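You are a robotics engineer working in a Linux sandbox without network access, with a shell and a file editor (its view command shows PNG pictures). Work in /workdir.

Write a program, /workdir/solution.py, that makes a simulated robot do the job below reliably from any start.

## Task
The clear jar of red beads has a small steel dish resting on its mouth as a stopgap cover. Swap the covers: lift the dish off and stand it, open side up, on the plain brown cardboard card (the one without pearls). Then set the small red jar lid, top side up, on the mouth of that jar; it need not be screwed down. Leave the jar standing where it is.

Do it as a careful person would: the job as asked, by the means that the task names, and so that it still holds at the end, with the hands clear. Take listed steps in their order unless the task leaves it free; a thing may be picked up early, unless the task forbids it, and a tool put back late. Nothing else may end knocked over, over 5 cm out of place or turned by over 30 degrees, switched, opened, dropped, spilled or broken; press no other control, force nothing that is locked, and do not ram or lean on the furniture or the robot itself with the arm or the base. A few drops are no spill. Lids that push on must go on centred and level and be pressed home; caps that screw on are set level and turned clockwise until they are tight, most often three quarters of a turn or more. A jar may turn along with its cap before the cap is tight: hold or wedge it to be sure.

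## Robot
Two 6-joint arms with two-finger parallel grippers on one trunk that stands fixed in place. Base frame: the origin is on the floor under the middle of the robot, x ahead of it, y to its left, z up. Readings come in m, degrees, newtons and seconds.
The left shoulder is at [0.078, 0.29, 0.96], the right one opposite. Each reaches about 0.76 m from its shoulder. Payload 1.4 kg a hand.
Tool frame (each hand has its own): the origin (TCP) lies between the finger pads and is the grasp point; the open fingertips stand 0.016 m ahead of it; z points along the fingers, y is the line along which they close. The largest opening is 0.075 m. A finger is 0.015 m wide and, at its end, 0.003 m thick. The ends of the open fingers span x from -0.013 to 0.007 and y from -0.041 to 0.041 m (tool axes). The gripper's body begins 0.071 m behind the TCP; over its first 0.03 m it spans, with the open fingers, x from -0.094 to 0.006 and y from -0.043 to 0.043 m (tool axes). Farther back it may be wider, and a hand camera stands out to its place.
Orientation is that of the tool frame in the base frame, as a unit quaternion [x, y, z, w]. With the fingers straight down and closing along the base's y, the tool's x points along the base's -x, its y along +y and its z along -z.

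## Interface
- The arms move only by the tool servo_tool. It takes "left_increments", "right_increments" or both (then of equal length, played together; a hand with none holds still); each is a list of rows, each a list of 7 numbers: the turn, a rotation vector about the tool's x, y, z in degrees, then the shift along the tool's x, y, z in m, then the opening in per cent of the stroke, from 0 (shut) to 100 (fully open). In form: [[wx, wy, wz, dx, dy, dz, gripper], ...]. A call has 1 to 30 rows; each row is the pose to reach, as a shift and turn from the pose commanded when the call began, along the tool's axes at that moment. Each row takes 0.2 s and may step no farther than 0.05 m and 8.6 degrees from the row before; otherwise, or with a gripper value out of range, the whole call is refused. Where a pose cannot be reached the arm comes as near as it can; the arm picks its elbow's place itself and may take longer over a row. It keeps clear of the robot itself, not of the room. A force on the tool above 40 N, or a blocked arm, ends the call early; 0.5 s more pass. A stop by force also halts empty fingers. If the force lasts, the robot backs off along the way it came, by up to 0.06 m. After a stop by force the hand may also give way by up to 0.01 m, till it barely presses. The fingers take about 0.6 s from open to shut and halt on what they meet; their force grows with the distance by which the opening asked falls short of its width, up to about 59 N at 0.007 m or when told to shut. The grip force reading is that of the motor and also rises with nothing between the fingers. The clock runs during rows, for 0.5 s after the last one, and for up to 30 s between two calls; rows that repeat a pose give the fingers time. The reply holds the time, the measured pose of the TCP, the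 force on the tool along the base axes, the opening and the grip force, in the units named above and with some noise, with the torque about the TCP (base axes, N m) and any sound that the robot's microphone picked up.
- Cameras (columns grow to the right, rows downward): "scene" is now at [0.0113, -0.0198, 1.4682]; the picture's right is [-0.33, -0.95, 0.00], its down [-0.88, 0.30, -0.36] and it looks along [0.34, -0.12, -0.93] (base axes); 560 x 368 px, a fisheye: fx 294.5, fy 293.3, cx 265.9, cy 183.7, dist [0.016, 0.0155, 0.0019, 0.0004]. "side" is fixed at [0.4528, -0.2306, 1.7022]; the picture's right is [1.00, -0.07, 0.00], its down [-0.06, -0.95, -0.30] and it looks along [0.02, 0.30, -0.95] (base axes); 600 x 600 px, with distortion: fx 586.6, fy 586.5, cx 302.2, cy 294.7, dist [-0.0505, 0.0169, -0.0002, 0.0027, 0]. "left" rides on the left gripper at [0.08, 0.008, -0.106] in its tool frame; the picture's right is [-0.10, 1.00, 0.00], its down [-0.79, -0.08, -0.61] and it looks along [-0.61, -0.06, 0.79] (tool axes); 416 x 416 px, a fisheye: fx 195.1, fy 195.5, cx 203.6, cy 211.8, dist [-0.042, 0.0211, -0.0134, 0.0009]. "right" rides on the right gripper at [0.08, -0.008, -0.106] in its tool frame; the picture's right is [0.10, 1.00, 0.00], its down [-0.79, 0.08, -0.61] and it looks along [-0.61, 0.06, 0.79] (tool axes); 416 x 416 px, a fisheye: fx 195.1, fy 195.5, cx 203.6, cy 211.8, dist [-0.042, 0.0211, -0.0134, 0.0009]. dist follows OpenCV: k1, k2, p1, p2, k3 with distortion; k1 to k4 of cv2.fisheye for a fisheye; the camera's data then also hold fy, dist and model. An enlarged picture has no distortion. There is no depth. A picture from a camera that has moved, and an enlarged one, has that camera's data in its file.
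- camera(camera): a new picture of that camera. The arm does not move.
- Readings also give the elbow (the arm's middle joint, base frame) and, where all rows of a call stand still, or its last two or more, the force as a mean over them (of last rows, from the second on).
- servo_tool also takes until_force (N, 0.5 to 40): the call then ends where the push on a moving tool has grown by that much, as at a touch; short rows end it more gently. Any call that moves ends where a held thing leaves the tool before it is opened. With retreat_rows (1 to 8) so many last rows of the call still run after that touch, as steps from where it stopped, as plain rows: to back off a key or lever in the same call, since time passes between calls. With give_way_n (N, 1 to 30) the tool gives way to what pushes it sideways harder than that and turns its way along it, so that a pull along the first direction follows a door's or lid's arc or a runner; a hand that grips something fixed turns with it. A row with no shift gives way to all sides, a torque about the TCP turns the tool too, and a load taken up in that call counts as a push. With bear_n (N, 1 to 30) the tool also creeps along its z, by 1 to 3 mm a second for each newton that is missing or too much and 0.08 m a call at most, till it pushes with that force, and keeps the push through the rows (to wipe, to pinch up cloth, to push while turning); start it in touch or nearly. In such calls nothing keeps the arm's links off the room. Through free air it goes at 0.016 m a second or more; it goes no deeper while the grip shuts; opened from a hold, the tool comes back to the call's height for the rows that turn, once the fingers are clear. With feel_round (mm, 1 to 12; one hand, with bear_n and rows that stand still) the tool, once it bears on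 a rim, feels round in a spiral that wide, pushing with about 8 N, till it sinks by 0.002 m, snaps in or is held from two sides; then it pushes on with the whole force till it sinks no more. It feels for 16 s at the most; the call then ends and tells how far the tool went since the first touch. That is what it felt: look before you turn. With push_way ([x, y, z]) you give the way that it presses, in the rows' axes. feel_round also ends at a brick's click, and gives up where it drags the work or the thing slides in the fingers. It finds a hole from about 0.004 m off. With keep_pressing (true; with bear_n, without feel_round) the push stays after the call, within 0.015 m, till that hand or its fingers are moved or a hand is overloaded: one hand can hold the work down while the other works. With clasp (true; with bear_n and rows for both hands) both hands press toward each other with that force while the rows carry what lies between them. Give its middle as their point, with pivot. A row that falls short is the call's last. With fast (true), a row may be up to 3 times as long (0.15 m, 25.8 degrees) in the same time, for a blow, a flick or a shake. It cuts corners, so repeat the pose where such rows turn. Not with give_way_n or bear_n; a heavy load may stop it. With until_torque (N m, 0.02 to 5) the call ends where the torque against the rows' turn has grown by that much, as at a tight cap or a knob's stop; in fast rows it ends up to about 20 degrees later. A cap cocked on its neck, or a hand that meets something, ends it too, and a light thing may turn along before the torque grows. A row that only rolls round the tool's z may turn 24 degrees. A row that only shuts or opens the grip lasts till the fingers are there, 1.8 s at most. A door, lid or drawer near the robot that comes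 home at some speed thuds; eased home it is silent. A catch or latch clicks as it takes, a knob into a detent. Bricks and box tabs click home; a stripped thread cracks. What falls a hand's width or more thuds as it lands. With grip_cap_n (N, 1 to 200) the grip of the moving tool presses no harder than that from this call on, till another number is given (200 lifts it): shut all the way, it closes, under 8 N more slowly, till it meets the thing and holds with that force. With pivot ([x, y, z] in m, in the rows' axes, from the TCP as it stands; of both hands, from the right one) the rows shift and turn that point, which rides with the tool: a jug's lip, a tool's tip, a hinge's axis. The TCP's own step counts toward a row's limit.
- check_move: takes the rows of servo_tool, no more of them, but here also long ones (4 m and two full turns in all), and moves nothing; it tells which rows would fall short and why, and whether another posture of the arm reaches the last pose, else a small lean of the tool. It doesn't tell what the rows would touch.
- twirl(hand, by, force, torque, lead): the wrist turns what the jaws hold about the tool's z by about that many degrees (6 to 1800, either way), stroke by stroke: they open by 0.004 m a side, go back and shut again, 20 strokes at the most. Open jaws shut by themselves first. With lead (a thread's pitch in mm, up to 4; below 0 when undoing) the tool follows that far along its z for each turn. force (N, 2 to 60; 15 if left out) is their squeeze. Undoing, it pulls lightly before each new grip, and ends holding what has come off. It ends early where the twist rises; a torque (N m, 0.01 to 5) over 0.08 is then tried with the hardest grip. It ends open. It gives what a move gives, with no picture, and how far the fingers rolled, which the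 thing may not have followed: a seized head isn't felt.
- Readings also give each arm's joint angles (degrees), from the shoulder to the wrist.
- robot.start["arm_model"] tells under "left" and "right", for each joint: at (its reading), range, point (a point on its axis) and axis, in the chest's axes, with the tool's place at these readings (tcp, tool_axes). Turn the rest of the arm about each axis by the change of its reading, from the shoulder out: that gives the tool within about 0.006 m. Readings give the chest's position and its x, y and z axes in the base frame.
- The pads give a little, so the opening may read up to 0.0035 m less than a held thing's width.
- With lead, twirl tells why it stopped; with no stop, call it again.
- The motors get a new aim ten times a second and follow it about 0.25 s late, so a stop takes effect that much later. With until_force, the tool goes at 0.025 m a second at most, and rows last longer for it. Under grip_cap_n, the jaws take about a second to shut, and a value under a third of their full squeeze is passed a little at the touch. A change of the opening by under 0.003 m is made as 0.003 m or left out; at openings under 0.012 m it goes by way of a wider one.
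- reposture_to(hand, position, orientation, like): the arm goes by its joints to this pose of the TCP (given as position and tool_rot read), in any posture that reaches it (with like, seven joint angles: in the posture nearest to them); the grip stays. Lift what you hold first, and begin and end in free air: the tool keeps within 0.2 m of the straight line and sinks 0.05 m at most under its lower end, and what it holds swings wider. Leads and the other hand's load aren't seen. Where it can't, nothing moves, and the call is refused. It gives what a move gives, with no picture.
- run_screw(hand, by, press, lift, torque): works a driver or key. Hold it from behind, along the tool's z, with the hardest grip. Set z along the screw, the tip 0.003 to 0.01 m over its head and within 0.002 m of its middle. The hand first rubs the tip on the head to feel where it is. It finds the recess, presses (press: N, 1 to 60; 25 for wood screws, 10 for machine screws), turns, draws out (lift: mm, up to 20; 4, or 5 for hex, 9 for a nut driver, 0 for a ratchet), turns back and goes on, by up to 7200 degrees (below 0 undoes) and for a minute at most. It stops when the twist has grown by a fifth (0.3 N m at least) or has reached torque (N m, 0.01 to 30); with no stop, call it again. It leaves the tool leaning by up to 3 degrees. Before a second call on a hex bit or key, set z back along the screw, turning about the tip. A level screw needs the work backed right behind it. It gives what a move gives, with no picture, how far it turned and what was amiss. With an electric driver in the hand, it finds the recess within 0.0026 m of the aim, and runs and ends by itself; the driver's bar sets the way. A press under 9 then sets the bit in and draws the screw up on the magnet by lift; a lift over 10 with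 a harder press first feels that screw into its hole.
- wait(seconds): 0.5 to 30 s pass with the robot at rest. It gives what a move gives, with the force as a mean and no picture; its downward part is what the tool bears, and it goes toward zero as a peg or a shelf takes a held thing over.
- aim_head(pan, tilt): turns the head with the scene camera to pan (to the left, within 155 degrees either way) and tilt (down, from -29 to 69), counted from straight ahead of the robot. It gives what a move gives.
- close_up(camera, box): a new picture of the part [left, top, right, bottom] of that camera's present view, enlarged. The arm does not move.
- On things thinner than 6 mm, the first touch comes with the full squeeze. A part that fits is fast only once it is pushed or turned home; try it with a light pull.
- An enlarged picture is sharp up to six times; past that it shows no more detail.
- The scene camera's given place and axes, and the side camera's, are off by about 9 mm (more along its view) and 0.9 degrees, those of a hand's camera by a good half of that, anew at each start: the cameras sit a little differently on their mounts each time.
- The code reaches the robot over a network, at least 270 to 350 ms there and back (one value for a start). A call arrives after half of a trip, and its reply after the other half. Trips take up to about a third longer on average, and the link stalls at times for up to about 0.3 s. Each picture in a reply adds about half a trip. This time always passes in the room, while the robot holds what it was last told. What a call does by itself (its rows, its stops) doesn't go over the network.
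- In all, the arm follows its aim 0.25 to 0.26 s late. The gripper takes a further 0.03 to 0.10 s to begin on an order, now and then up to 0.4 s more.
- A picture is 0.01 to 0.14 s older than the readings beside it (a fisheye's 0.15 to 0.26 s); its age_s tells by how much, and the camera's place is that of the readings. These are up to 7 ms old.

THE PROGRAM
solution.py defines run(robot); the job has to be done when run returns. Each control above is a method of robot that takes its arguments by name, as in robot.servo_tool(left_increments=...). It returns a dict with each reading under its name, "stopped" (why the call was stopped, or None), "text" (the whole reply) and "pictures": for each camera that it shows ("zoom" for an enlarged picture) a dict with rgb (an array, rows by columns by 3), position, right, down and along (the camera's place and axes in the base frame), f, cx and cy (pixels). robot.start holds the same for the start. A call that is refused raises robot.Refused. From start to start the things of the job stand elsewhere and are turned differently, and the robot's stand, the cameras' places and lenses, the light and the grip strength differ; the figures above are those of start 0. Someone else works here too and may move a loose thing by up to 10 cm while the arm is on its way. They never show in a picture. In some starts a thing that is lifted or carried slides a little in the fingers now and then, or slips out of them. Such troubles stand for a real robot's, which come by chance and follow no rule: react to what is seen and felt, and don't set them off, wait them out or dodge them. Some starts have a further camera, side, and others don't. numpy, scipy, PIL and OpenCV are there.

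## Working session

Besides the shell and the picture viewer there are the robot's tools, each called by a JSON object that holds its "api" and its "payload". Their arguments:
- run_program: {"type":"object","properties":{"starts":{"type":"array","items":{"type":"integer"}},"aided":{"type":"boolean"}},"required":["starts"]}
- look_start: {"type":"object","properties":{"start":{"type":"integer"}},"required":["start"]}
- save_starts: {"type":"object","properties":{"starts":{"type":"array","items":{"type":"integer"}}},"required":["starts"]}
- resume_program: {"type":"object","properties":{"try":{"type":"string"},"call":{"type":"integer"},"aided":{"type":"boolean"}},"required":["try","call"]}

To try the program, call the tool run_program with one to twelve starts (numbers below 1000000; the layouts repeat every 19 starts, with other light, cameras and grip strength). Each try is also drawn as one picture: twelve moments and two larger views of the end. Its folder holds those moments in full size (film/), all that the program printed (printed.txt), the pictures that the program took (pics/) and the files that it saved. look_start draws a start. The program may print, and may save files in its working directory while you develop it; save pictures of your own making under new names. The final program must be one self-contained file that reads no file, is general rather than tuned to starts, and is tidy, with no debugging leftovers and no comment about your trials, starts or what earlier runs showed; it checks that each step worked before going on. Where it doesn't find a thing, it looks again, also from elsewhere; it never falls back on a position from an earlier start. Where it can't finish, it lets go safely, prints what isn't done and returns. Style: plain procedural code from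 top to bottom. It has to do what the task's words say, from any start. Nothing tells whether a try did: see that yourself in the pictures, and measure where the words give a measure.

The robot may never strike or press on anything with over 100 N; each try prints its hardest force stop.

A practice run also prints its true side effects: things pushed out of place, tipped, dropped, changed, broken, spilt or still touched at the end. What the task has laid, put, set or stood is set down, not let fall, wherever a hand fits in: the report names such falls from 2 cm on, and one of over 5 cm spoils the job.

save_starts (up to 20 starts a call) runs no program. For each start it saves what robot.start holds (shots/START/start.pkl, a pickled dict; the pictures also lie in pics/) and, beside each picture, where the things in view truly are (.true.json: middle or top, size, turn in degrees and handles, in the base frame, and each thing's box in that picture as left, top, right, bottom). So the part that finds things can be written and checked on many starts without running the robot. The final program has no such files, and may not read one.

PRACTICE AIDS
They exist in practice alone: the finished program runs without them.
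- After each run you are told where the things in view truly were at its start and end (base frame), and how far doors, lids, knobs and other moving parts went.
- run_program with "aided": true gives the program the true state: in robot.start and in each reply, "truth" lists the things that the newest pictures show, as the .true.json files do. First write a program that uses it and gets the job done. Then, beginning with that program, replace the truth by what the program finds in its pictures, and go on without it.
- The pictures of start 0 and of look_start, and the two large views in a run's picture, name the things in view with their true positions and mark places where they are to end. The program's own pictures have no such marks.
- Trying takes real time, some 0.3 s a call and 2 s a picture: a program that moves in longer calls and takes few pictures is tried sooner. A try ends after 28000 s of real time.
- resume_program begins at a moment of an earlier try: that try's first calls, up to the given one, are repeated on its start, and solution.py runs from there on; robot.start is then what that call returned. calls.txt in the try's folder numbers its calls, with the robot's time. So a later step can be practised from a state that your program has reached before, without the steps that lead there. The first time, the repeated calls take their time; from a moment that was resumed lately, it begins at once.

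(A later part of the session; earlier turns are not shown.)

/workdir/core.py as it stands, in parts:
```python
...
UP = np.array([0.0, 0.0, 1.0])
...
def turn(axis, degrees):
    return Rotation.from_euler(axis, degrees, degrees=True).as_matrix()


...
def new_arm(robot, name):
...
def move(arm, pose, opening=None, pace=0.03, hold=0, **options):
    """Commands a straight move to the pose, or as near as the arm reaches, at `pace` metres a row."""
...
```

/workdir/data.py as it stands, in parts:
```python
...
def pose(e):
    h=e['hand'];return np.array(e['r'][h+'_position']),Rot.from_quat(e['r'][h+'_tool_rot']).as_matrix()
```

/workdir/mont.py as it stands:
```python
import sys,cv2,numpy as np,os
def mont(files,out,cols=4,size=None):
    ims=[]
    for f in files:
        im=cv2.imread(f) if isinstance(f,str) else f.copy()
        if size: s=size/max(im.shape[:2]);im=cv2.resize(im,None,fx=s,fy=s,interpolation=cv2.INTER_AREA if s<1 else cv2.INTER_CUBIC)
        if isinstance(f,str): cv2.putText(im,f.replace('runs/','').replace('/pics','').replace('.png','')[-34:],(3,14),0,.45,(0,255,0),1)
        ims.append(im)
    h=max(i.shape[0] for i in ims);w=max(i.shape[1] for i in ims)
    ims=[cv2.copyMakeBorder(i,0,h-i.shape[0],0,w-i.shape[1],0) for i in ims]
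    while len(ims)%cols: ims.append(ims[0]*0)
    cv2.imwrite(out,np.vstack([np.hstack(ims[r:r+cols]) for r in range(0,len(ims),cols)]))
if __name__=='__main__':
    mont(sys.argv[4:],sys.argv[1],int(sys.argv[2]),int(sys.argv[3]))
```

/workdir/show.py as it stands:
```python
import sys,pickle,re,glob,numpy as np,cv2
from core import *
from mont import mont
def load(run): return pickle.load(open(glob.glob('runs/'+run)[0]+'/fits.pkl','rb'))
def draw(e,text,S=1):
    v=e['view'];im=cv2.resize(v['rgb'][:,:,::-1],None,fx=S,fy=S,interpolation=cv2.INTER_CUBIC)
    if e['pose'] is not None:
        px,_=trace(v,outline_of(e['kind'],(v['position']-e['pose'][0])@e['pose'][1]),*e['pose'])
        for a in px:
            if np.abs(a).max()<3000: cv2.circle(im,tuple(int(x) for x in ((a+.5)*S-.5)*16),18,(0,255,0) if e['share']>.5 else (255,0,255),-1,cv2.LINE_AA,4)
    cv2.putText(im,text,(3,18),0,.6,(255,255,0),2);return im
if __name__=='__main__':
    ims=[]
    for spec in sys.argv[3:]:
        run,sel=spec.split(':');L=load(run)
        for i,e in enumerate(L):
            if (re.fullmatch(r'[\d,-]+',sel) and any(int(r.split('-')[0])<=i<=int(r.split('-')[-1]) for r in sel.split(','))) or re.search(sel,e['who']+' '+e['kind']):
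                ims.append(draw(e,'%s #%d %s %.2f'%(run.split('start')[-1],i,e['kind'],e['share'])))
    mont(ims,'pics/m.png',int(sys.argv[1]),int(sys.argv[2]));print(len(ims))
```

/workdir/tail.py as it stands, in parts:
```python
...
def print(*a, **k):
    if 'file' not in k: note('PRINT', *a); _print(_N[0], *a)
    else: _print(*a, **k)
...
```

```bash
cd /workdir && cp core.py core_v4.py; for s in 114 122 124 126 127 130 132 115 116 121 129 131; do echo "== $s"; grep "INSPECT\|PRINT\|inspect<.* \(lid\|jar\)" runs/021_start$s/notes.txt | cut -c1-170; done
```

```text
== 114
50 INSPECT dish 2.5 -0.4 0.6
105 fit 57 inspect<inspect lid share 0.98 at [577.1  25.4 834.8] moved [-3.3 -2.3  1.5] tilt [3.7 0.4]
105 fit 58 inspect<inspect jar share 0.98 at [579.4  26.8 839.4] moved [ 2.3  1.5 -1.9] tilt [4.3 0.9]
105 INSPECT lid 2.4 -4.8 0.8
108 PRINT Done: the dish stands on the card and the lid sits on the jar.
== 122
49 INSPECT dish 5.7 -1.0 1.5
107 fit 58 inspect<inspect lid share 0.87 at [531.9 -90.8 835. ] moved [-5.  -2.4  1.5] tilt [2.9 0.4]
107 fit 59 inspect<inspect jar share 1.00 at [535.2 -89.1 839. ] moved [ 3.2  1.7 -2.6] tilt [3.1 0.8]
107 INSPECT lid 3.4 -4.1 0.5
107 PRINT the lid does not sit level and down on the neck
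143 fit 75 inspect<inspect lid share 0.93 at [521.2 -83.7 849.4] moved [  3.    1.6 -30.9] tilt [-1.3  0.4]
143 fit 76 inspect<inspect jar share 0.94 at [521.4 -84.  856. ] moved [ 0.1 -0.3  0.1] tilt [-2.   1.2]
143 INSPECT lid 0.6 -6.5 1.2
145 PRINT Done: the dish stands on the card and the lid sits on the jar.
== 124
47 INSPECT dish 6.1 -3.8 1.4
98 fit 52 inspect<inspect lid share 0.96 at [575.  117.6 842.3] moved [-0.2 -2.3  1.5] tilt [-1.3  3.3]
98 fit 53 inspect<inspect jar share 0.96 at [575.5 118.5 848.5] moved [ 0.5  1.  -0.3] tilt [-1.6  3. ]
98 INSPECT lid 0.9 -6.3 0.4
101 PRINT Done: the dish stands on the card and the lid sits on the jar.
== 126
49 INSPECT dish 0.7 -0.8 0.5
106 fit 56 inspect<inspect lid share 0.85 at [453.5 -40.3 846.2] moved [-11.5  -7.5   0.3] tilt [-1.8 -1.4]
106 fit 57 inspect<inspect jar share 0.65 at [452.4 -40.9 855. ] moved [-1.1 -0.6  2.3] tilt [-1.9 -0.9]
106 INSPECT lid 0.9 -8.8 0.5
109 PRINT Done: the dish stands on the card and the lid sits on the jar.
== 127
50 INSPECT dish 2.4 -0.5 0.2
214 fit 161 inspect<inspect lid share 0.98 at [658.8  34.4 850.3] moved [ 1.3 -0.9  1. ] tilt [-0.7 -1.2]
214 fit 162 inspect<inspect jar share 1.00 at [658.7  34.4 857.3] moved [-0.  -0.1  0.5] tilt [-1.6 -1.9]
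214 INSPECT lid 0.2 -7.0 1.2
217 PRINT Done: the dish stands on the card and the lid sits on the jar.
== 130
50 PRINT the dish is not where it was
99 INSPECT dish 4.3 6.4 0.4
173 fit 104 inspect<inspect lid share 0.97 at [543.4  60.5 853. ] moved [-3.7  2.2  1.6] tilt [ 0.5 -4.3]
173 fit 105 inspect<inspect jar share 0.95 at [543.   59.6 860.6] moved [-0.4 -0.9  1. ] tilt [-0.4 -5.3]
173 INSPECT lid 0.4 -7.6 1.4
176 PRINT Done: the dish stands on the card and the lid sits on the jar.
== 132
49 INSPECT dish 5.4 -0.5 0.6
107 fit 58 inspect<inspect lid share 0.93 at [578.2 183.6 846. ] moved [-2.1 -0.2  1.3] tilt [-0.1 -0.7]
107 fit 59 inspect<inspect jar share 1.00 at [579.2 183.2 852.3] moved [ 1.  -0.4 -0.3] tilt [-0.5 -0.5]
107 INSPECT lid 1.1 -6.2 0.4
110 PRINT Done: the dish stands on the card and the lid sits on the jar.
== 115
49 INSPECT dish 5.4 -0.5 1.1
105 fit 56 inspect<inspect lid share 0.96 at [501.4 -36.1 842.6] moved [-2.2 -1.9  1.2] tilt [0.9 0.3]
105 fit 57 inspect<inspect jar share 1.00 at [501.3 -36.1 849.9] moved [-0.1 -0.1  0.8] tilt [ 0.3 -0.6]
105 INSPECT lid 0.1 -7.3 1.1
108 PRINT Done: the dish stands on the card and the lid sits on the jar.
== 116
48 INSPECT dish 2.0 -0.9 0.5
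104 fit 56 inspect<inspect lid share 0.93 at [359.7  17.9 845.4] moved [-2.   0.4  1.1] tilt [ 1.3 -2.5]
104 fit 57 inspect<inspect jar share 0.96 at [361.4  19.6 849.1] moved [ 1.8  1.7 -2.8] tilt [ 1.5 -1.2]
104 INSPECT lid 2.5 -3.8 1.4
104 PRINT the lid does not sit level and down on the neck
134 fit 70 inspect<inspect lid share 0.41 at [354.   23.7 870.5] moved [ -1.2  -0.  -19.6] tilt [-1.2  5.5]
134 fit 71 inspect<inspect jar share 0.84 at [359.   22.  857.6] moved [  5.   -1.7 -19.4] tilt [-3.9  1.8]
134 PRINT the lid is not to be seen on the jar
155 PRINT the left arm stopped: stopped in row 5 (left hand): the held thing left the tool; the commanded pose is now the measured one
157 PRINT the lid slipped out of the fingers
190 fit 96 inspect<inspect lid share 0.55 at [339.4  43.7 860.1] moved [ -3.5  -3.7 -24.4] tilt [-3.2  1.7]
190 fit 97 inspect<inspect jar share 0.67 at [341.8  45.2 858.5] moved [ 2.4  1.5 -8.1] tilt [-0.4 -0.8]
190 PRINT the lid is not to be seen on the jar
219 fit 110 inspect<inspect lid share 0.32 at [331.1  67.8 881.2] moved [-17.    9.3 -10.1] tilt [-2.2  2.3]
219 fit 111 inspect<inspect jar share 0.50 at [343.9  60.9 871. ] moved [ 12.8  -7.  -16.7] tilt [-1.3  4.2]
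219 PRINT the lid is not to be seen on the jar
221 PRINT Not done: the dish is on the card, but the lid is not on the jar.
== 121
50 INSPECT dish 5.9 -2.4 0.8
110 fit 60 inspect<inspect lid share 0.95 at [506.5 -88.3 835.4] moved [-4.5  0.1  1. ] tilt [ 4.1 -0.3]
110 fit 61 inspect<inspect jar share 0.95 at [506.8 -88.5 842.7] moved [ 0.2 -0.2  0.8] tilt [ 4.1 -0.7]
110 INSPECT lid 0.3 -7.3 0.4
113 PRINT Done: the dish stands on the card and the lid sits on the jar.
== 129
49 INSPECT dish 1.7 -1.9 0.8
106 fit 57 inspect<inspect lid share 0.93 at [513.3 -62.2 841.3] moved [-0.1 -4.5  1.5] tilt [0.2 2.1]
106 fit 58 inspect<inspect jar share 0.98 at [513.5 -61.9 848.2] moved [0.1 0.3 0.3] tilt [0.1 1.6]
106 INSPECT lid 0.2 -6.8 0.5
109 PRINT Done: the dish stands on the card and the lid sits on the jar.
== 131
48 INSPECT dish 0.2 -0.6 0.7
107 fit 58 inspect<inspect lid share 0.98 at [449.9  78.8 847.6] moved [-1.4  3.1  1.4] tilt [ 1.1 -3.1]
107 fit 59 inspect<inspect jar share 0.98 at [452.3  81.2 851.7] moved [ 2.4  2.4 -2.5] tilt [ 1.7 -2. ]
107 INSPECT lid 3.5 -4.0 1.2
107 PRINT the lid does not sit level and down on the neck
142 fit 76 inspect<inspect lid share 0.40 at [440.3  85.3 872.1] moved [ -9.8   8.1 -15.6] tilt [-2.5  3.2]
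142 fit 77 inspect<inspect jar share 0.93 at [450.2  79.7 845.8] moved [  9.9  -5.6 -32.8] tilt [-1.8  0.7]
142 PRINT the lid is not to be seen on the jar
172 fit 90 inspect<inspect lid share 0.29 at [440.1  80.2 872.1] moved [ -8.8   6.2 -15.2] tilt [-3.9  1.6]
172 fit 91 inspect<inspect jar share 0.86 at [450.8  76.  848.3] moved [ 10.7  -4.1 -30.4] tilt [-2.4  0.7]
172 PRINT the lid is not to be seen on the jar
219 fit 122 inspect<inspect lid share 0.56 at [479.3  88.5 856.7] moved [ -0.4  -1.7 -31.6] tilt [1.9 4. ]
219 fit 123 inspect<inspect jar share 0.56 at [483.2  96.2 854. ] moved [ 3.9  7.6 -9.3] tilt [-1.5 -0.2]
219 PRINT the lid is not to be seen on the jar
249 fit 136 inspect<inspect lid share 0.30 at [478.1  94.3 866.7] moved [ -6.5   3.8 -18.6] tilt [-1.1  1.7]
249 fit 137 inspect<inspect jar share 0.87 at [486.   91.8 847.1] moved [  7.9  -2.6 -26.1] tilt [-1.6 -0.2]
249 PRINT the lid is not to be seen on the jar
251 PRINT Not done: the dish is on the card, but the lid is not on the jar.
```

```bash
cd /workdir && grep -v "check_load\|fit .* jar_under" runs/021_start122/notes.txt | awk '$1>=95 && $1<=143' | cut -c1-170; echo; grep -v "check_load\|fit .* jar_under" runs/021_start126/notes.txt | awk '$1>=84' | cut -c1-170
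```

```text
95 OFFSET [-1.5 -0.9 10. ] lid tilt [-6. -0.] jar [2.9 0.7] grip [ 7.4 -0.1 16.7]
96   move steer r at [531.3 -92.7 861.4] by [ 0.9  1.3 -5.6] lead [-2.   0.1 -6.1] gap 44.6
97 OFFSET [-1.4 -0.8  5. ] lid tilt [-5.9 -0.1] jar [2.9 0.7] grip [ 7.4 -0.1 16.7]
98   move steer r at [530.4 -92.6 858. ] by [ 0.2  0.1 -4. ] lead [-2.   0.2 -5.6] gap 44.6
99 OFFSET [-2.1 -0.8  1.4] lid tilt [-5.9 -0.1] jar [2.9 0.7] grip [ 7.4 -0.2 16.6]
100   move steer r at [530.3 -92.5 856. ] by [ 0.8  0.1 -2.4] lead [-2.1  0.6 -6.6] gap 44.6
101 OFFSET [-2.3 -0.7 -0.5] lid tilt [-6.  -0.1] jar [2.9 0.7] grip [ 7.4 -0.1 16.6]
102   move steer r at [530.2 -92.1 852.7] by [ 1.1  0.3 -3.8] lead [-1.   1.2 -6.4] gap 44.6
103 OFFSET [-1.4 -0.1 -4.3] lid tilt [-6.3 -0.1] jar [3.3 0.9] grip [ 7.4 -0.2 16.7]
104   move release r at [530.9 -91.8 853. ] by [2.  0.5 0. ] lead [-1.7  0.9 -0.7] gap 67.7
105   move rise r at [529.4 -92.3 903. ] by [-1.5 -0.5 50. ] lead [ 1.5  0.5 10. ] gap 67.7
106   move release r at [529.4 -92.5 903.5] by [ 0.  -0.2  0.5] lead [1.5 0.7 9.5] gap 74.9
107 fit 58 inspect<inspect lid share 0.87 at [531.9 -90.8 835. ] moved [-5.  -2.4  1.5] tilt [2.9 0.4]
107 fit 59 inspect<inspect jar share 1.00 at [535.2 -89.1 839. ] moved [ 3.2  1.7 -2.6] tilt [3.1 0.8]
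107 INSPECT lid 3.4 -4.1 0.5
107 PRINT the lid does not sit level and down on the neck
108   move travel l at [ 222.   419.5 1031.1] by [0.4 1.2 1.9] lead [-2.   0.5 -1.1] gap 74.9
109   move rise r at [526.8 -93.6 953.4] by [-1.4 -0.8 49.3] lead [1.4 0.8 6.6] gap 74.9
110   move travel r at [ 219.9 -418.6 1029.4] by [-306.9 -325.    76. ] lead [ 0.1 -1.4  0.6] gap 74.9
113 hunt 60 lid [array([516. , -88. , 841.5]), array([ 580., -100.,  760.]), array([660. , 236. , 841.5]), array([524., -92., 760.]), array([740., 260., 760.])]
114 fit 61 hunt<survey lid share 0.91 at [517.1 -90.8 841.1] moved [ 1.1 -2.8 -0.4] tilt [1. 0.]
114 PICK lid left [516.8 -90.7 841.5] yaw -41 tilt 47 grip [ 8.   0.  16.5] ease 51
115   move travel l at [511.9 -85.4 963.9] by [ 289.9 -504.9  -67.2] lead [-0.1 -1.  -3.9] gap 74.9
116   move travel l at [512.8 -86.8 927.8] by [  0.9  -1.4 -36.1] lead [-1.   0.4 -9.2] gap 74.9
117 fit 62 sight<pick lid share 0.91 at [533.3 -94.7 847.2] moved [16.5 -4.   5.7] tilt [-1.4  0.3]
118   move steer l at [523.  -90.  902.8] by [ 11.5  -3.8 -24.7] lead [ 4.1 -0.4 -2.4] gap 74.9
119 fit 63 sight<pick lid share 0.96 at [533.1 -90.9 848.6] moved [-0.2  3.8  1.4] tilt [-1.4  0.2]
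120   move steer l at [531.6 -90.3 897.9] by [10.2 -0.6 -4.7] lead [ 0.4  2.2 -9.6] gap 74.9
121 fit 64 sight<pick lid share 0.98 at [533.3 -91.1 848. ] moved [ 0.2 -0.2 -0.6] tilt [-1.4  0.2]
122   move steer l at [528.5 -86.8 876.1] by [ -1.8   3.1 -21.4] lead [ 0.1  1.1 -8.2] gap 74.9
123 fit 65 sight<pick lid share 0.97 at [531.8 -91.5 848. ] moved [-1.5 -0.4  0. ] tilt [-1.6  0.2]
124   move steer l at [528.2 -87.5 868.8] by [ 1.3 -1.1 -7.3] lead [-0.7  0.6 -8. ] gap 74.9
125 fit 66 sight<pick lid share 0.93 at [531.7 -92.  848. ] moved [-0.1 -0.5 -0.1] tilt [-1.6  0.3]
126   move steer l at [528.6 -88.7 865.5] by [ 1.4 -1.6 -3.6] lead [-2.1  1.2 -8.9] gap 74.9
127 fit 67 sight<pick lid share 0.98 at [530.5 -91.9 847.9] moved [-1.2  0.1 -0. ] tilt [-1.5  0.1]
128   move steer l at [525.9 -87.9 860.6] by [-1.4  0.1 -4.6] lead [-1.7  0.8 -4.3] gap 74.9
129 fit 68 sight<pick lid share 0.99 at [529.9 -93.2 848.2] moved [-0.6 -1.3  0.3] tilt [-1.6  0.2]
130   move steer l at [524.5 -87.6 859.9] by [ 0.  -0.2 -0.6] lead [-0.4 -1.   1.1] gap 74.9
131 fit 69 sight<pick lid share 0.96 at [530.2 -93.6 848.5] moved [ 0.3 -0.4  0.3] tilt [-1.6  0.3]
132   move steer l at [526.8 -89.1 865.8] by [ 3.5 -2.2  6.1] lead [-1.1 -1.7  0.9] gap 74.9
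133 fit 70 sight<pick lid share 0.97 at [529.7 -93.3 848.6] moved [-0.4  0.3  0.1] tilt [-1.6  0.2]
134   move pick l at [526.6 -89.5 865.8] by [ 1.4 -0.7 -0.1] lead [-0.9 -1.3  0.9] gap 44.6
135   move rise l at [522.9 -85.1 894.8] by [-3.7  4.4 29. ] lead [ 3.7 -4.4 21. ] gap 44.6
135 PICKED [ 9.6 -1.1 15.1]
136   move travel l at [512.3 -79.5 898. ] by [-10.6   5.6   3.2] lead [ 0.5 -6.3 16.8] gap 44.6
138 fit 72 sight<find_near jar share 1.00 at [518.  -85.1 886.8] moved [ 1.2  5.6 38.8] tilt [-2.3  2.6]
139 OFFSET [-0.   0.1 -7.1] lid tilt [ 1.  -0.1] jar [-3.2  2.9] grip [ 8.6  0.1 16.6]
140   move release l at [512.5 -80.9 909.5] by [ 1.6 -1.9 11.6] lead [ 0.3 -4.9 11.3] gap 67.7
141   move rise l at [511.9 -79.7 957.3] by [-0.6  1.2 47.8] lead [ 0.6 -1.2 12.2] gap 67.7
142   move release l at [512.2 -79.2 959. ] by [0.3 0.5 1.7] lead [ 0.3 -1.7 10.5] gap 74.6
143 fit 75 inspect<inspect lid share 0.93 at [521.2 -83.7 849.4] moved [  3.    1.6 -30.9] tilt [-1.3  0.4]
143 fit 76 inspect<inspect jar share 0.94 at [521.4 -84.  856. ] moved [ 0.1 -0.3  0.1] tilt [-2.   1.2]
143 INSPECT lid 0.6 -6.5 1.2

84 OFFSET [-14.9   5.   40. ] lid tilt [-3.6 -0. ] jar [-1.  -0.9] grip [ 2.8  0.1 17.5]
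85   move steer r at [461.3 -35.  909.8] by [14.5  5.2  0.3] lead [-0.2 -1.4 -5.3] gap 44.4
86 OFFSET [ 1.2  3.8 41.5] lid tilt [-7.3  0.5] jar [-1.  -1.1] grip [ 2.6  0.1 17.6]
87   move steer r at [461.  -38.5 900.1] by [  0.4  -3.9 -10.2] lead [-0.2 -2.  -5.6] gap 44.4
88 OFFSET [-1.8  1.  30.9] lid tilt [-6.2  0.2] jar [-1.1 -1.1] grip [ 2.7  0.1 17.5]
89   move steer r at [461.6 -39.1 890.3] by [ 1.6 -0.5 -9.1] lead [-0.5 -1.5 -5.8] gap 44.4
90 OFFSET [-1.  -0.6 21. ] lid tilt [-6.  -0.2] jar [-1.  -0.9] grip [ 2.7  0.1 17.5]
91   move steer r at [460.5 -38.7 882.5] by [-0.9  0.5 -7.7] lead [-0.7 -1.4 -6.4] gap 44.4
92 OFFSET [-1.5 -0.7 14.4] lid tilt [-5.8 -0.4] jar [-1.2 -0.8] grip [ 2.8  0.1 17.4]
93   move steer r at [459.5 -39.6 876.3] by [-1.  -0.8 -6.8] lead [-0.6  0.1 -6. ] gap 44.4
94 OFFSET [-2.3 -1.5  7.7] lid tilt [-5.6  0. ] jar [-1.6 -1.1] grip [ 2.8  0.1 17.4]
95   move steer r at [459.8 -38.6 873.4] by [ 0.2  0.8 -2.9] lead [-1.4  0.5 -6.1] gap 44.4
96 OFFSET [-1.7 -1.1  4.9] lid tilt [-5.5 -0. ] jar [-1.8 -1.2] grip [ 2.8  0.1 17.3]
97   move steer r at [459.  -37.7 870.5] by [-0.3  0.8 -3.3] lead [-1.2  0.2 -6.2] gap 44.4
98 OFFSET [-2. -0.  2.] lid tilt [-5.4 -0.1] jar [-1.8 -1.1] grip [ 2.8  0.1 17.4]
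99   move steer r at [459.1 -37.8 867. ] by [ 0.7 -0.3 -3.9] lead [-1.2  0.2 -5.7] gap 44.4
100 OFFSET [-1.2  0.1 -2. ] lid tilt [-5.2 -0.2] jar [-2.2 -1.3] grip [ 2.7  0.1 17.4]
101   move steer r at [460.2 -37.2 864.6] by [ 1.5  0.1 -2.7] lead [-1.7 -0.1 -6.3] gap 44.4
102 OFFSET [ 0.3  0.1 -4.5] lid tilt [-4.9 -0.2] jar [-2.3 -1.6] grip [ 2.8  0.2 17.2]
103   move release r at [458.8 -37.8 864.5] by [-0.7 -1.1 -0.8] lead [-0.3  0.5 -0.2] gap 67.4
104   move rise r at [457.2 -38.4 913.2] by [-1.6 -0.6 48.7] lead [ 1.6  0.6 11.3] gap 67.4
105   move release r at [457.6 -38.6 914.8] by [ 0.4 -0.2  1.6] lead [1.2 0.8 9.7] gap 75.0
106 fit 56 inspect<inspect lid share 0.85 at [453.5 -40.3 846.2] moved [-11.5  -7.5   0.3] tilt [-1.8 -1.4]
106 fit 57 inspect<inspect jar share 0.65 at [452.4 -40.9 855. ] moved [-1.1 -0.6  2.3] tilt [-1.9 -0.9]
106 INSPECT lid 0.9 -8.8 0.5
107   move travel l at [ 220.8  421.1 1027.8] by [0.7 1.  2.2] lead [-0.8 -1.1  2.2] gap 74.8
108   move rise r at [456.9 -38.7 949.2] by [-0.1 -0.9 34.2] lead [ 0.1  0.9 10.8] gap 75.0
109   move travel r at [ 218.8 -420.1 1030. ] by [-238.1 -381.4   80.8] lead [1.2 0.1 0. ] gap 75.0
109 PRINT Done: the dish stands on the card and the lid sits on the jar.
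```

```bash
cd /workdir && python show.py 4 470 021_start122:58,59,68,69,70,71,72,73 021_start126:54,55,56,57
```

```text
12
```

View /workdir/pics/m.png

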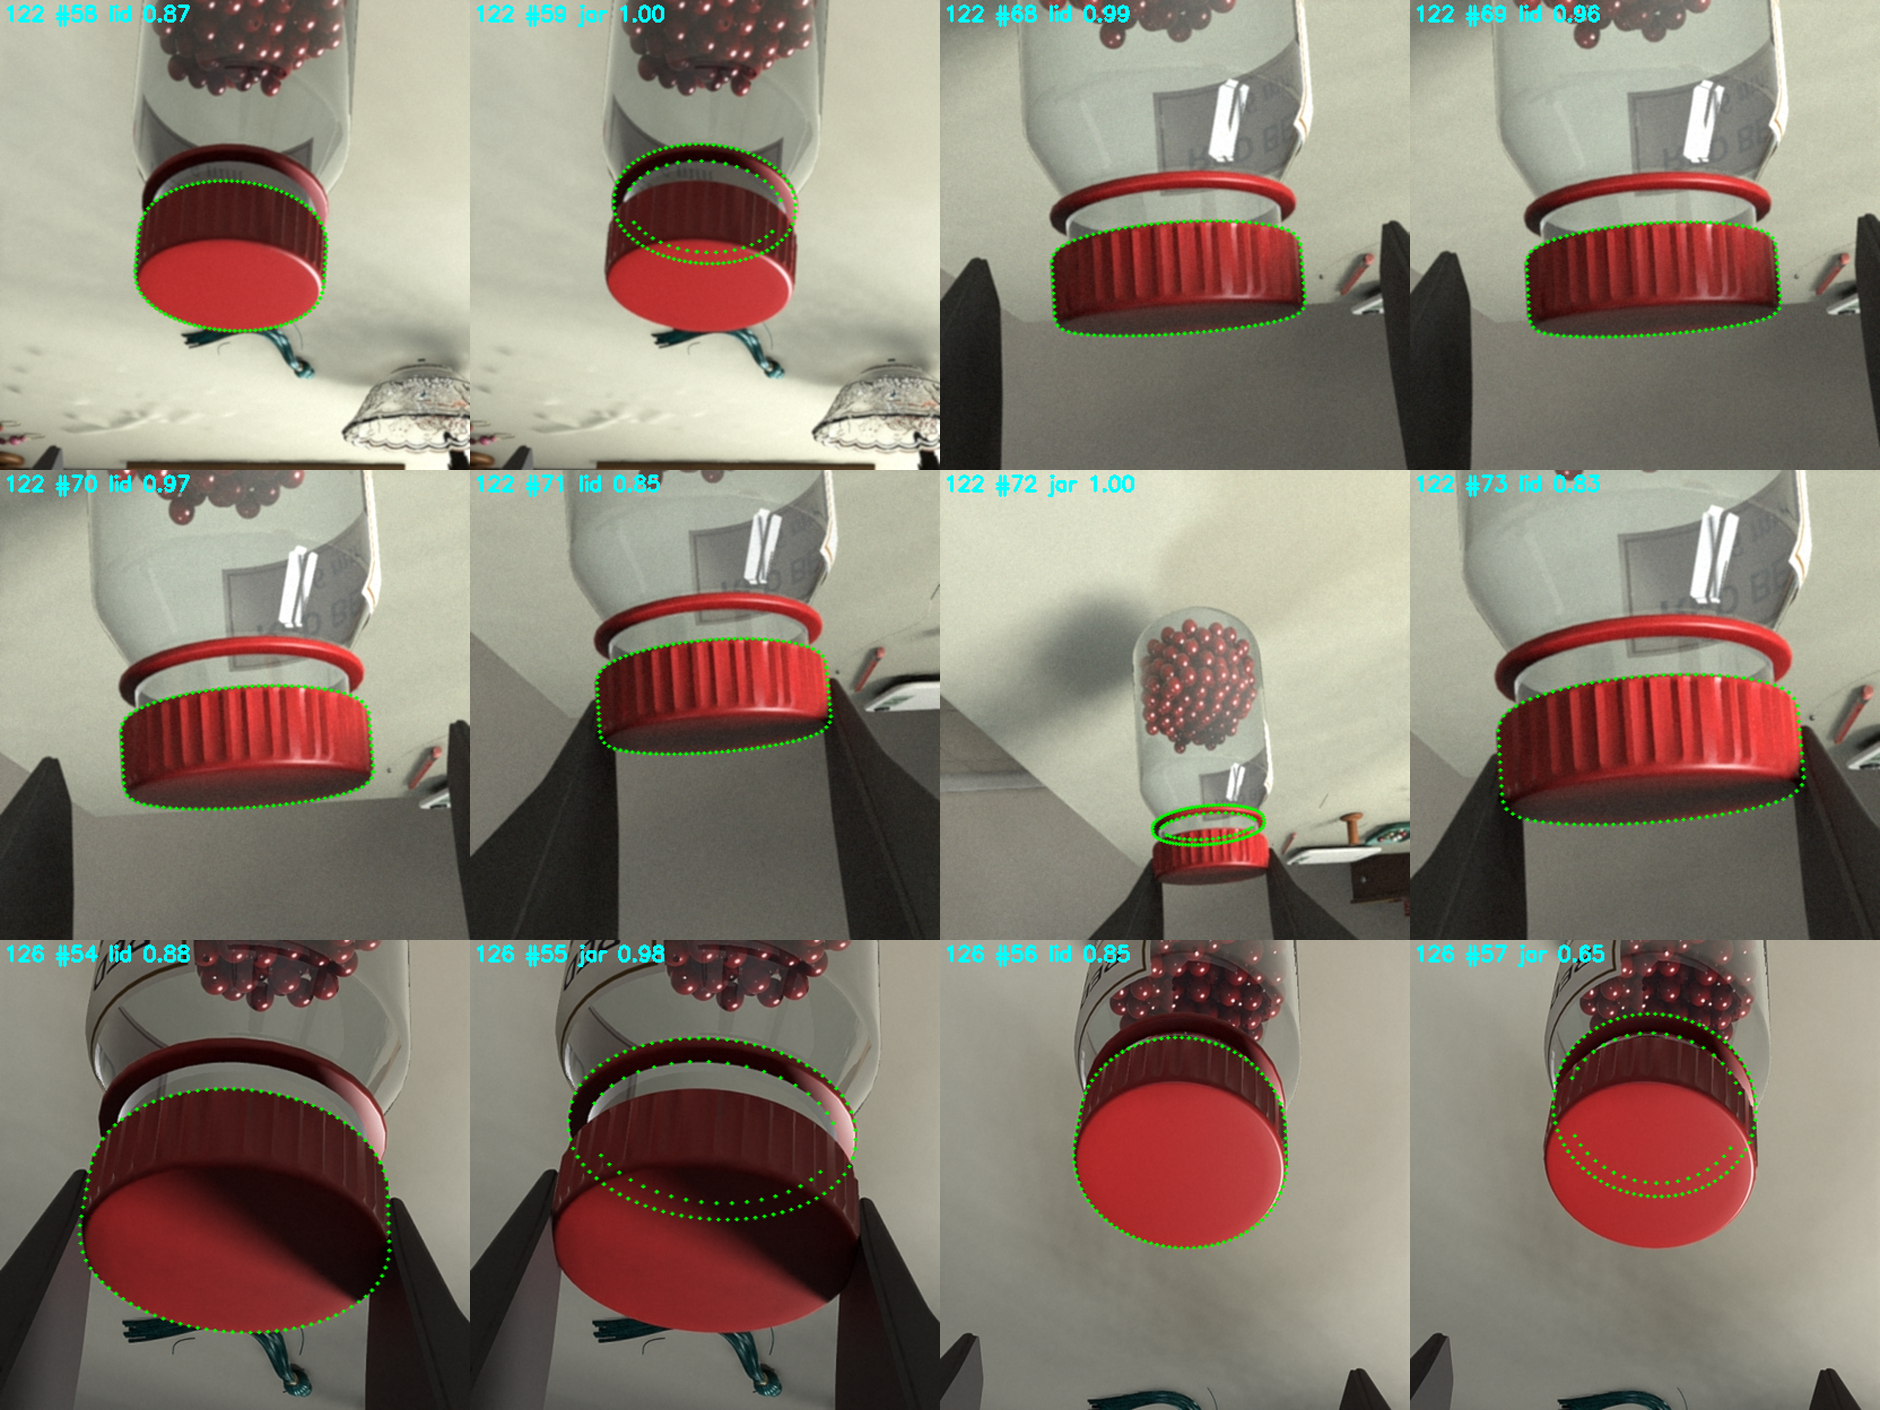

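```bash
cd /workdir && cat > solution.py <<'E'
import numpy as np
def run(robot):
    def show(r,tag):
        print(tag,[(t['name'],t['centre'],t.get('tilt')) for t in r['truth'] if t['name'] in('jar lid','red bead jar')])
    show(robot.camera(camera='right'),'now')
E
grep -v "check_load\|fit .* jar_under" runs/021_start126/notes.txt | awk '$1>=60 && $1<=84' | cut -c1-170
```

```text
60 fit 25 hunt<survey jar share 0.84 at [444.4 -35.2 859.8] moved [-7.6  0.8 11.8] tilt [ 0.8 -0.1]
60 PICK lid right [539.4 -51.5 760. ] yaw 37 tilt 20 grip [ 3.8  0.  19.3] ease 31
61   move travel r at [514.9 -66.  963.9] by [293.9 354.7 -65.6] lead [ 0.7  1.7 -3.9] gap 75.0
62   move travel r at [536.9 -55.  897.4] by [ 22.   11.  -66.5] lead [ 0.   1.7 -7.9] gap 75.0
63 fit 26 sight<pick lid share 0.96 at [556.6 -47.1 764.3] moved [17.2  4.4  4.3] tilt [-2.  -0.2]
64   move steer r at [551.  -48.2 868. ] by [ 14.7   6.3 -29.6] lead [ 0.1 -0.2 -2.5] gap 75.0
65 fit 27 sight<pick lid share 0.95 at [555.5 -47.3 764.8] moved [-1.  -0.2  0.5] tilt [-1.8 -0.8]
66   move steer r at [547.7 -51.2 817.5] by [ -3.   -3.6 -50.8] lead [3.6 0.7 8.8] gap 75.0
67 fit 28 sight<pick lid share 0.91 at [554.6 -49.9 764.9] moved [-0.9 -2.6  0. ] tilt [-1.8 -1.1]
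68   move steer r at [552.  -52.8 809.8] by [ 4.5 -2.1 -8. ] lead [2.2 1.  7.9] gap 75.0
69 fit 29 sight<pick lid share 0.97 at [554.2 -50.4 765.1] moved [-0.4 -0.5  0.2] tilt [-1.6 -1.2]
70   move steer r at [552.6 -52.6 801.3] by [ 0.6  0.  -9. ] lead [0.5 0.6 2.5] gap 75.0
71 fit 30 sight<pick lid share 0.96 at [553.3 -50.2 765.1] moved [-0.9  0.2  0.1] tilt [-1.7 -1.2]
72   move steer r at [550.8 -52.9 789.3] by [ -1.2  -0.7 -12.5] lead [0.4 0.6 1.2] gap 75.0
73 fit 31 sight<pick lid share 0.96 at [552.8 -50.  764.7] moved [-0.6  0.2 -0.4] tilt [-1.7 -1. ]
74   move steer r at [551.7 -52.  786.6] by [ 1.3  0.4 -2.9] lead [-1.2  0.  -1.5] gap 75.0
75 fit 32 sight<pick lid share 0.97 at [552.4 -49.7 764.6] moved [-0.3  0.3 -0.1] tilt [-1.7 -0.9]
76   move steer r at [549.7 -53.3 781.6] by [-1.6 -1.8 -5.4] lead [-1.1  0.9  0.4] gap 75.0
77 fit 33 sight<pick lid share 0.97 at [552.5 -50.2 764.9] moved [ 0.1 -0.5  0.3] tilt [-1.7 -1.1]
78   move pick r at [549.3 -52.8 781.6] by [-0.   0.2 -0.4] lead [-0.7  0.4  0.4] gap 44.4
79   move rise r at [546.8 -54.4 818.6] by [-2.5 -1.6 37. ] lead [ 2.5  1.6 13. ] gap 44.4
79 PICKED [ 2.7  0.2 17. ]
80   move rise r at [547.8 -54.2 923.4] by [  1.    0.2 104.8] lead [-1.  -0.2 -9. ] gap 44.4
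81   move travel r at [447.7 -40.3 908.9] by [-100.1   13.9  -14.5] lead [0.3 1.3 5.5] gap 44.4
83 fit 35 sight<find_near jar share 0.94 at [467.  -32.4 852.9] moved [14.8  3.5  4.9] tilt [-1.2 -1. ]
84 OFFSET [-14.9   5.   40. ] lid tilt [-3.6 -0. ] jar [-1.  -0.9] grip [ 2.8  0.1 17.5]
```

{"api": "resume_program", "payload": {"try": "021_start126", "call": 102, "aided": true}}

```text
start 126: the program ran to its end; ended at 137 s after 1 calls; force stops 0; side effects: red jar/cap is still touched; picture: runs/022_start126/film.png
truly, at the start (base frame, m): steel dish middle [0.465, -0.04, 0.865], turned 28.0 degrees; plain winding card middle [0.412, 0.281, 0.761], turned -121.0 degrees; jar lid middle [0.551, -0.056, 0.766], turned -45.0 degrees; red bead jar middle [0.465, -0.04, 0.804], turned 28.0 degrees; teal floss middle [0.311, 0.411, 0.761]; upper front lock middle [0.573, 0.335, 0.831], turned to -0.0 degrees (shut 0.0, open 80.0); front leg section middle [0.587, 0.352, 0.867], slid to -0.0 (shut 0.0, open 0.15); lower front lock middle [0.567, 0.329, 0.805], turned to -0.0 degrees (shut 0.0, open 80.0); front tripod leg middle [0.6, 0.365, 0.919], turned to -0.0 degrees (shut -1.0, open 16.0); front leg foot section middle [0.583, 0.346, 0.846], slid to -0.0 (shut 0.0, open 0.15); teal floss reel middle [0.237, 0.456, 0.786], turned -45.0 degrees; front leg brace middle [0.609, 0.374, 0.846], turned to 0.0 degrees (shut -2.0, open 60.0); tilt lock knob middle [0.616, 0.407, 1.096], turned to 0.0 degrees (shut 0.0, open 120.0); tripod middle [0.636, 0.403, 0.951], turned -45.0 degrees; floss strand middle [0.65, 0.13, 0.76]; glass bowl middle [0.655, 0.246, 0.784], turned -45.0 degrees
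truly, at the end (base frame, m): steel dish middle [0.411, 0.283, 0.779], turned 50.0 degrees; plain winding card middle [0.412, 0.281, 0.761], turned -121.0 degrees; jar lid middle [0.464, -0.04, 0.85], turned -48.0 degrees; red bead jar middle [0.465, -0.04, 0.804], turned 28.0 degrees; teal floss reel middle [0.237, 0.456, 0.786], turned -45.0 degrees; tassel floss middle [0.667, 0.106, 0.763]; tassel floss middle [0.668, 0.105, 0.761]; tassel floss middle [0.669, 0.105, 0.762]; tassel floss middle [0.669, 0.107, 0.763]; tassel floss middle [0.672, 0.106, 0.763]; floss strand middle [0.65, 0.13, 0.76]; tassel floss middle [0.675, 0.105, 0.763]; tassel floss middle [0.673, 0.108, 0.761]; tassel floss middle [0.672, 0.11, 0.763]; tassel floss middle [0.673, 0.11, 0.763]; teal floss middle [0.311, 0.411, 0.761]
truly, parts that move: upper front lock turns from 0 (shut) to 80 (open) degrees: -0 at the start, -0 to -0 on the way, -0 at the end; front leg section slides from 0 (shut) to 150 (open) mm: -0 at the start, -0 to -0 on the way, -0 at the end; lower front lock turns from 0 (shut) to 80 (open) degrees: -0 at the start, -0 to -0 on the way, -0 at the end; front tripod leg turns from -1 (shut) to 16 (open) degrees: -0 at the start, -0 to -0 on the way, -0 at the end; front leg foot section slides from 0 (shut) to 150 (open) mm: -0 at the start, -0 to -0 on the way, -0 at the end; front leg brace turns from -2 (shut) to 60 (open) degrees: 0 at the start, 0 to 0 on the way, 0 at the end; tilt lock knob turns from 0 (shut) to 120 (open) degrees: 0 at the start, 0 to 0 on the way, 0 at the end; winder spindle turns from 0 (shut) to 360 (open) degrees: 0 at the start, 0 to 0 on the way, 0 at the end
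now [('jar lid', [0.464, -0.04, 0.85], 6), ('red bead jar', [0.465, -0.04, 0.804], 0)]
```

```bash
cd /workdir && cat > solution.py <<'E'
import numpy as np
def run(robot):
    def show(r,tag):
        print(tag,[(t['name'],t['centre'],t.get('tilt'),t.get('turn')) for t in r['truth'] if t['name'] in('jar lid','red bead jar')])
    for i in range(3): show(robot.camera(camera='right'),'now')
E
cat > /tmp/x.py <<'E'
E
ls runs/021_start126/film; sed -n 100,107p runs/021_start126/calls.txt
```

```text
00_0s.png
01_8s.png
02_24s.png
03_38s.png
04_51s.png
05_61s.png
06_72s.png
07_87s.png
08_102s.png
09_116s.png
10_136s.png
11_150s.png
100 135.0 s close_up
101 136.4 s servo_tool
102 136.7 s close_up
103 138.5 s servo_tool
104 140.5 s servo_tool
105 141.8 s servo_tool
106 142.1 s close_up
107 143.8 s servo_tool
```

{"api": "resume_program", "payload": {"try": "021_start126", "call": 103, "aided": true}}

```text
start 126: the program ran to its end; ended at 140 s after 3 calls; force stops 0; side effects: none; picture: runs/023_start126/film.png
truly, at the start (base frame, m): steel dish middle [0.465, -0.04, 0.865], turned 28.0 degrees; plain winding card middle [0.412, 0.281, 0.761], turned -121.0 degrees; jar lid middle [0.551, -0.056, 0.766], turned -45.0 degrees; red bead jar middle [0.465, -0.04, 0.804], turned 28.0 degrees; teal floss middle [0.311, 0.411, 0.761]; upper front lock middle [0.573, 0.335, 0.831], turned to -0.0 degrees (shut 0.0, open 80.0); front leg section middle [0.587, 0.352, 0.867], slid to -0.0 (shut 0.0, open 0.15); lower front lock middle [0.567, 0.329, 0.805], turned to -0.0 degrees (shut 0.0, open 80.0); front tripod leg middle [0.6, 0.365, 0.919], turned to -0.0 degrees (shut -1.0, open 16.0); front leg foot section middle [0.583, 0.346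, 0.846], slid to -0.0 (shut 0.0, open 0.15); teal floss reel middle [0.237, 0.456, 0.786], turned -45.0 degrees; front leg brace middle [0.609, 0.374, 0.846], turned to 0.0 degrees (shut -2.0, open 60.0); tilt lock knob middle [0.616, 0.407, 1.096], turned to 0.0 degrees (shut 0.0, open 120.0); tripod middle [0.636, 0.403, 0.951], turned -45.0 degrees; floss strand middle [0.65, 0.13, 0.76]; glass bowl middle [0.655, 0.246, 0.784], turned -45.0 degrees
truly, at the end (base frame, m): steel dish middle [0.411, 0.283, 0.779], turned 50.0 degrees; plain winding card middle [0.412, 0.281, 0.761], turned -121.0 degrees; jar lid middle [0.451, -0.048, 0.848], turned -57.0 degrees; red bead jar middle [0.451, -0.048, 0.804], turned 28.0 degrees; teal floss reel middle [0.237, 0.456, 0.786], turned -45.0 degrees; tassel floss middle [0.667, 0.106, 0.763]; tassel floss middle [0.668, 0.105, 0.761]; tassel floss middle [0.669, 0.105, 0.762]; tassel floss middle [0.669, 0.107, 0.763]; floss strand middle [0.65, 0.13, 0.76]; tassel floss middle [0.672, 0.106, 0.763]; tassel floss middle [0.675, 0.105, 0.763]; tassel floss middle [0.672, 0.11, 0.763]; teal floss middle [0.311, 0.411, 0.761]; tassel floss middle [0.673, 0.11, 0.763]; winder spindle middle [0.219, 0.559, 0.784], turned to 0.0 degrees (shut 0.0, open 360.0)
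truly, parts that move: upper front lock turns from 0 (shut) to 80 (open) degrees: -0 at the start, -0 to -0 on the way, -0 at the end; front leg section slides from 0 (shut) to 150 (open) mm: -0 at the start, -0 to -0 on the way, -0 at the end; lower front lock turns from 0 (shut) to 80 (open) degrees: -0 at the start, -0 to -0 on the way, -0 at the end; front tripod leg turns from -1 (shut) to 16 (open) degrees: -0 at the start, -0 to -0 on the way, -0 at the end; front leg foot section slides from 0 (shut) to 150 (open) mm: -0 at the start, -0 to -0 on the way, -0 at the end; front leg brace turns from -2 (shut) to 60 (open) degrees: 0 at the start, 0 to 0 on the way, 0 at the end; tilt lock knob turns from 0 (shut) to 120 (open) degrees: 0 at the start, 0 to 0 on the way, 0 at the end; winder spindle turns from 0 (shut) to 360 (open) degrees: 0 at the start, 0 to 0 on the way, 0 at the end
now [('jar lid', [0.451, -0.048, 0.848], 0, None), ('red bead jar', [0.451, -0.048, 0.804], 0, None)]
now [('jar lid', [0.451, -0.048, 0.848], 0, None), ('red bead jar', [0.451, -0.048, 0.804], 0, None)]
now [('jar lid', [0.451, -0.048, 0.848], 0, None), ('red bead jar', [0.451, -0.048, 0.804], 0, None)]
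```

```bash
cd /workdir && cat > rel.py <<'E'

def run(robot):
    np.set_printoptions(precision=1,suppress=True,linewidth=170)
    r=robot.camera(camera='right')
    name='right'
    robot.start['pictures']={name:r['pictures'][name]}
    r=robot.wait(seconds=0.5); robot.start.update({k:v for k,v in r.items() if k!='pictures'})
    arm=new_arm(robot,name); arm.opening=0
    arm.aim=(arm.pose[0]+np.array([-.0017,-.0001,-.0063]),arm.pose[1])
    def show(tag):
        r=robot.camera(camera=name)
        print(tag,arm.pose[0]*1000,'gap %.1f'%(arm.gap*1000),[(t['centre'],t.get('tilt'),t.get('turned',t.get('yaw'))) for t in r['truth'] if t['name'] in('jar lid','red bead jar')])
        return r
    print([t for t in show('start')['truth'] if t['name']=='jar lid'])
    for i in range(8):
        centre=np.array([.0028,0,.0172])
        ax=arm.aim[1]@turn('y',-1)
        move(arm,(arm.aim[0]+arm.aim[1]@centre-ax@centre-0.0003*UP,ax))
        show('level %d'%i)
    move(arm, (arm.aim[0] + 0.006 * UP, arm.aim[1]), opening=90, hold=3)
    show('open')
E
cat core.py rel.py > solution.py
```

```text
(no output)
```

{"api": "resume_program", "payload": {"try": "021_start126", "call": 102, "aided": true}}

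```text
start 126: the program ran to its end; ended at 153 s after 21 calls; force stops 0; side effects: none; picture: runs/024_start126/film.png
truly, at the start (base frame, m): steel dish middle [0.465, -0.04, 0.865], turned 28.0 degrees; plain winding card middle [0.412, 0.281, 0.761], turned -121.0 degrees; jar lid middle [0.551, -0.056, 0.766], turned -45.0 degrees; red bead jar middle [0.465, -0.04, 0.804], turned 28.0 degrees; teal floss middle [0.311, 0.411, 0.761]; upper front lock middle [0.573, 0.335, 0.831], turned to -0.0 degrees (shut 0.0, open 80.0); front leg section middle [0.587, 0.352, 0.867], slid to -0.0 (shut 0.0, open 0.15); lower front lock middle [0.567, 0.329, 0.805], turned to -0.0 degrees (shut 0.0, open 80.0); front tripod leg middle [0.6, 0.365, 0.919], turned to -0.0 degrees (shut -1.0, open 16.0); front leg foot section middle [0.583, 0.346, 0.846], slid to -0.0 (shut 0.0, open 0.15); teal floss reel middle [0.237, 0.456, 0.786], turned -45.0 degrees; front leg brace middle [0.609, 0.374, 0.846], turned to 0.0 degrees (shut -2.0, open 60.0); tilt lock knob middle [0.616, 0.407, 1.096], turned to 0.0 degrees (shut 0.0, open 120.0); tripod middle [0.636, 0.403, 0.951], turned -45.0 degrees; floss strand middle [0.65, 0.13, 0.76]; glass bowl middle [0.655, 0.246, 0.784], turned -45.0 degrees
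truly, at the end (base frame, m): steel dish middle [0.411, 0.283, 0.779], turned 50.0 degrees; plain winding card middle [0.412, 0.281, 0.761], turned -121.0 degrees; jar lid middle [0.465, -0.04, 0.848], turned -49.0 degrees; red bead jar middle [0.465, -0.04, 0.804], turned 28.0 degrees; teal floss reel middle [0.237, 0.456, 0.786], turned -45.0 degrees; tassel floss middle [0.667, 0.106, 0.763]; tassel floss middle [0.668, 0.105, 0.761]; tassel floss middle [0.669, 0.105, 0.762]; tassel floss middle [0.669, 0.107, 0.763]; floss strand middle [0.65, 0.13, 0.76]; tassel floss middle [0.672, 0.106, 0.763]; tassel floss middle [0.675, 0.105, 0.763]; tassel floss middle [0.673, 0.108, 0.761]; tassel floss middle [0.672, 0.11, 0.763]; teal floss middle [0.311, 0.411, 0.761]; tassel floss middle [0.673, 0.11, 0.763]
truly, parts that move: upper front lock turns from 0 (shut) to 80 (open) degrees: -0 at the start, -0 to -0 on the way, -0 at the end; front leg section slides from 0 (shut) to 150 (open) mm: -0 at the start, -0 to -0 on the way, -0 at the end; lower front lock turns from 0 (shut) to 80 (open) degrees: -0 at the start, -0 to -0 on the way, -0 at the end; front tripod leg turns from -1 (shut) to 16 (open) degrees: -0 at the start, -0 to -0 on the way, -0 at the end; front leg foot section slides from 0 (shut) to 150 (open) mm: -0 at the start, -0 to -0 on the way, -0 at the end; front leg brace turns from -2 (shut) to 60 (open) degrees: 0 at the start, 0 to 0 on the way, 0 at the end; tilt lock knob turns from 0 (shut) to 120 (open) degrees: 0 at the start, 0 to 0 on the way, 0 at the end
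start [460.2 -37.2 864.5] gap 44.4 [([0.464, -0.04, 0.85], 6, -48.0), ([0.465, -0.04, 0.804], 0, 28.0)]
[{'name': 'jar lid', 'centre': [0.464, -0.04, 0.85], 'size': [0.046, 0.046, 0.013], 'yaw': -48.0, 'tilt': 6, 'foot_top_z': [0.841, 0.859]}]
level 0 [460.4 -37.1 864.2] gap 44.4 [([0.464, -0.04, 0.85], 6, -48.0), ([0.465, -0.04, 0.804], 0, 28.0)]
level 1 [460.6 -37.1 864.7] gap 44.4 [([0.465, -0.04, 0.85], 8, -48.0), ([0.465, -0.04, 0.804], 0, 28.0)]
level 2 [460.2 -37.1 865. ] gap 44.4 [([0.465, -0.04, 0.851], 8, -48.0), ([0.465, -0.04, 0.804], 0, 28.0)]
level 3 [460.1 -37.2 865.5] gap 44.4 [([0.465, -0.04, 0.851], 9, -48.0), ([0.465, -0.04, 0.804], 0, 28.0)]
level 4 [459.7 -37.1 865.7] gap 44.4 [([0.464, -0.04, 0.851], 10, -48.0), ([0.465, -0.04, 0.804], 0, 28.0)]
level 5 [459.3 -37.8 866. ] gap 44.4 [([0.464, -0.04, 0.851], 11, -48.0), ([0.465, -0.04, 0.804], 0, 28.0)]
level 6 [459.1 -37.9 866.3] gap 44.4 [([0.464, -0.04, 0.852], 12, -48.0), ([0.465, -0.04, 0.804], 0, 28.0)]
level 7 [459.2 -37.7 866.5] gap 44.4 [([0.465, -0.04, 0.852], 13, -48.0), ([0.465, -0.04, 0.804], 0, 28.0)]
open [458.8 -38.  866.5] gap 67.4 [([0.465, -0.04, 0.848], 0, -49.0), ([0.465, -0.04, 0.804], 0, 28.0)]
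```

```bash
cd /workdir && sed -i "s/turn('y',-1)/turn('y',1)/" rel.py && cat core.py rel.py > solution.py
```

```text
(no output)
```

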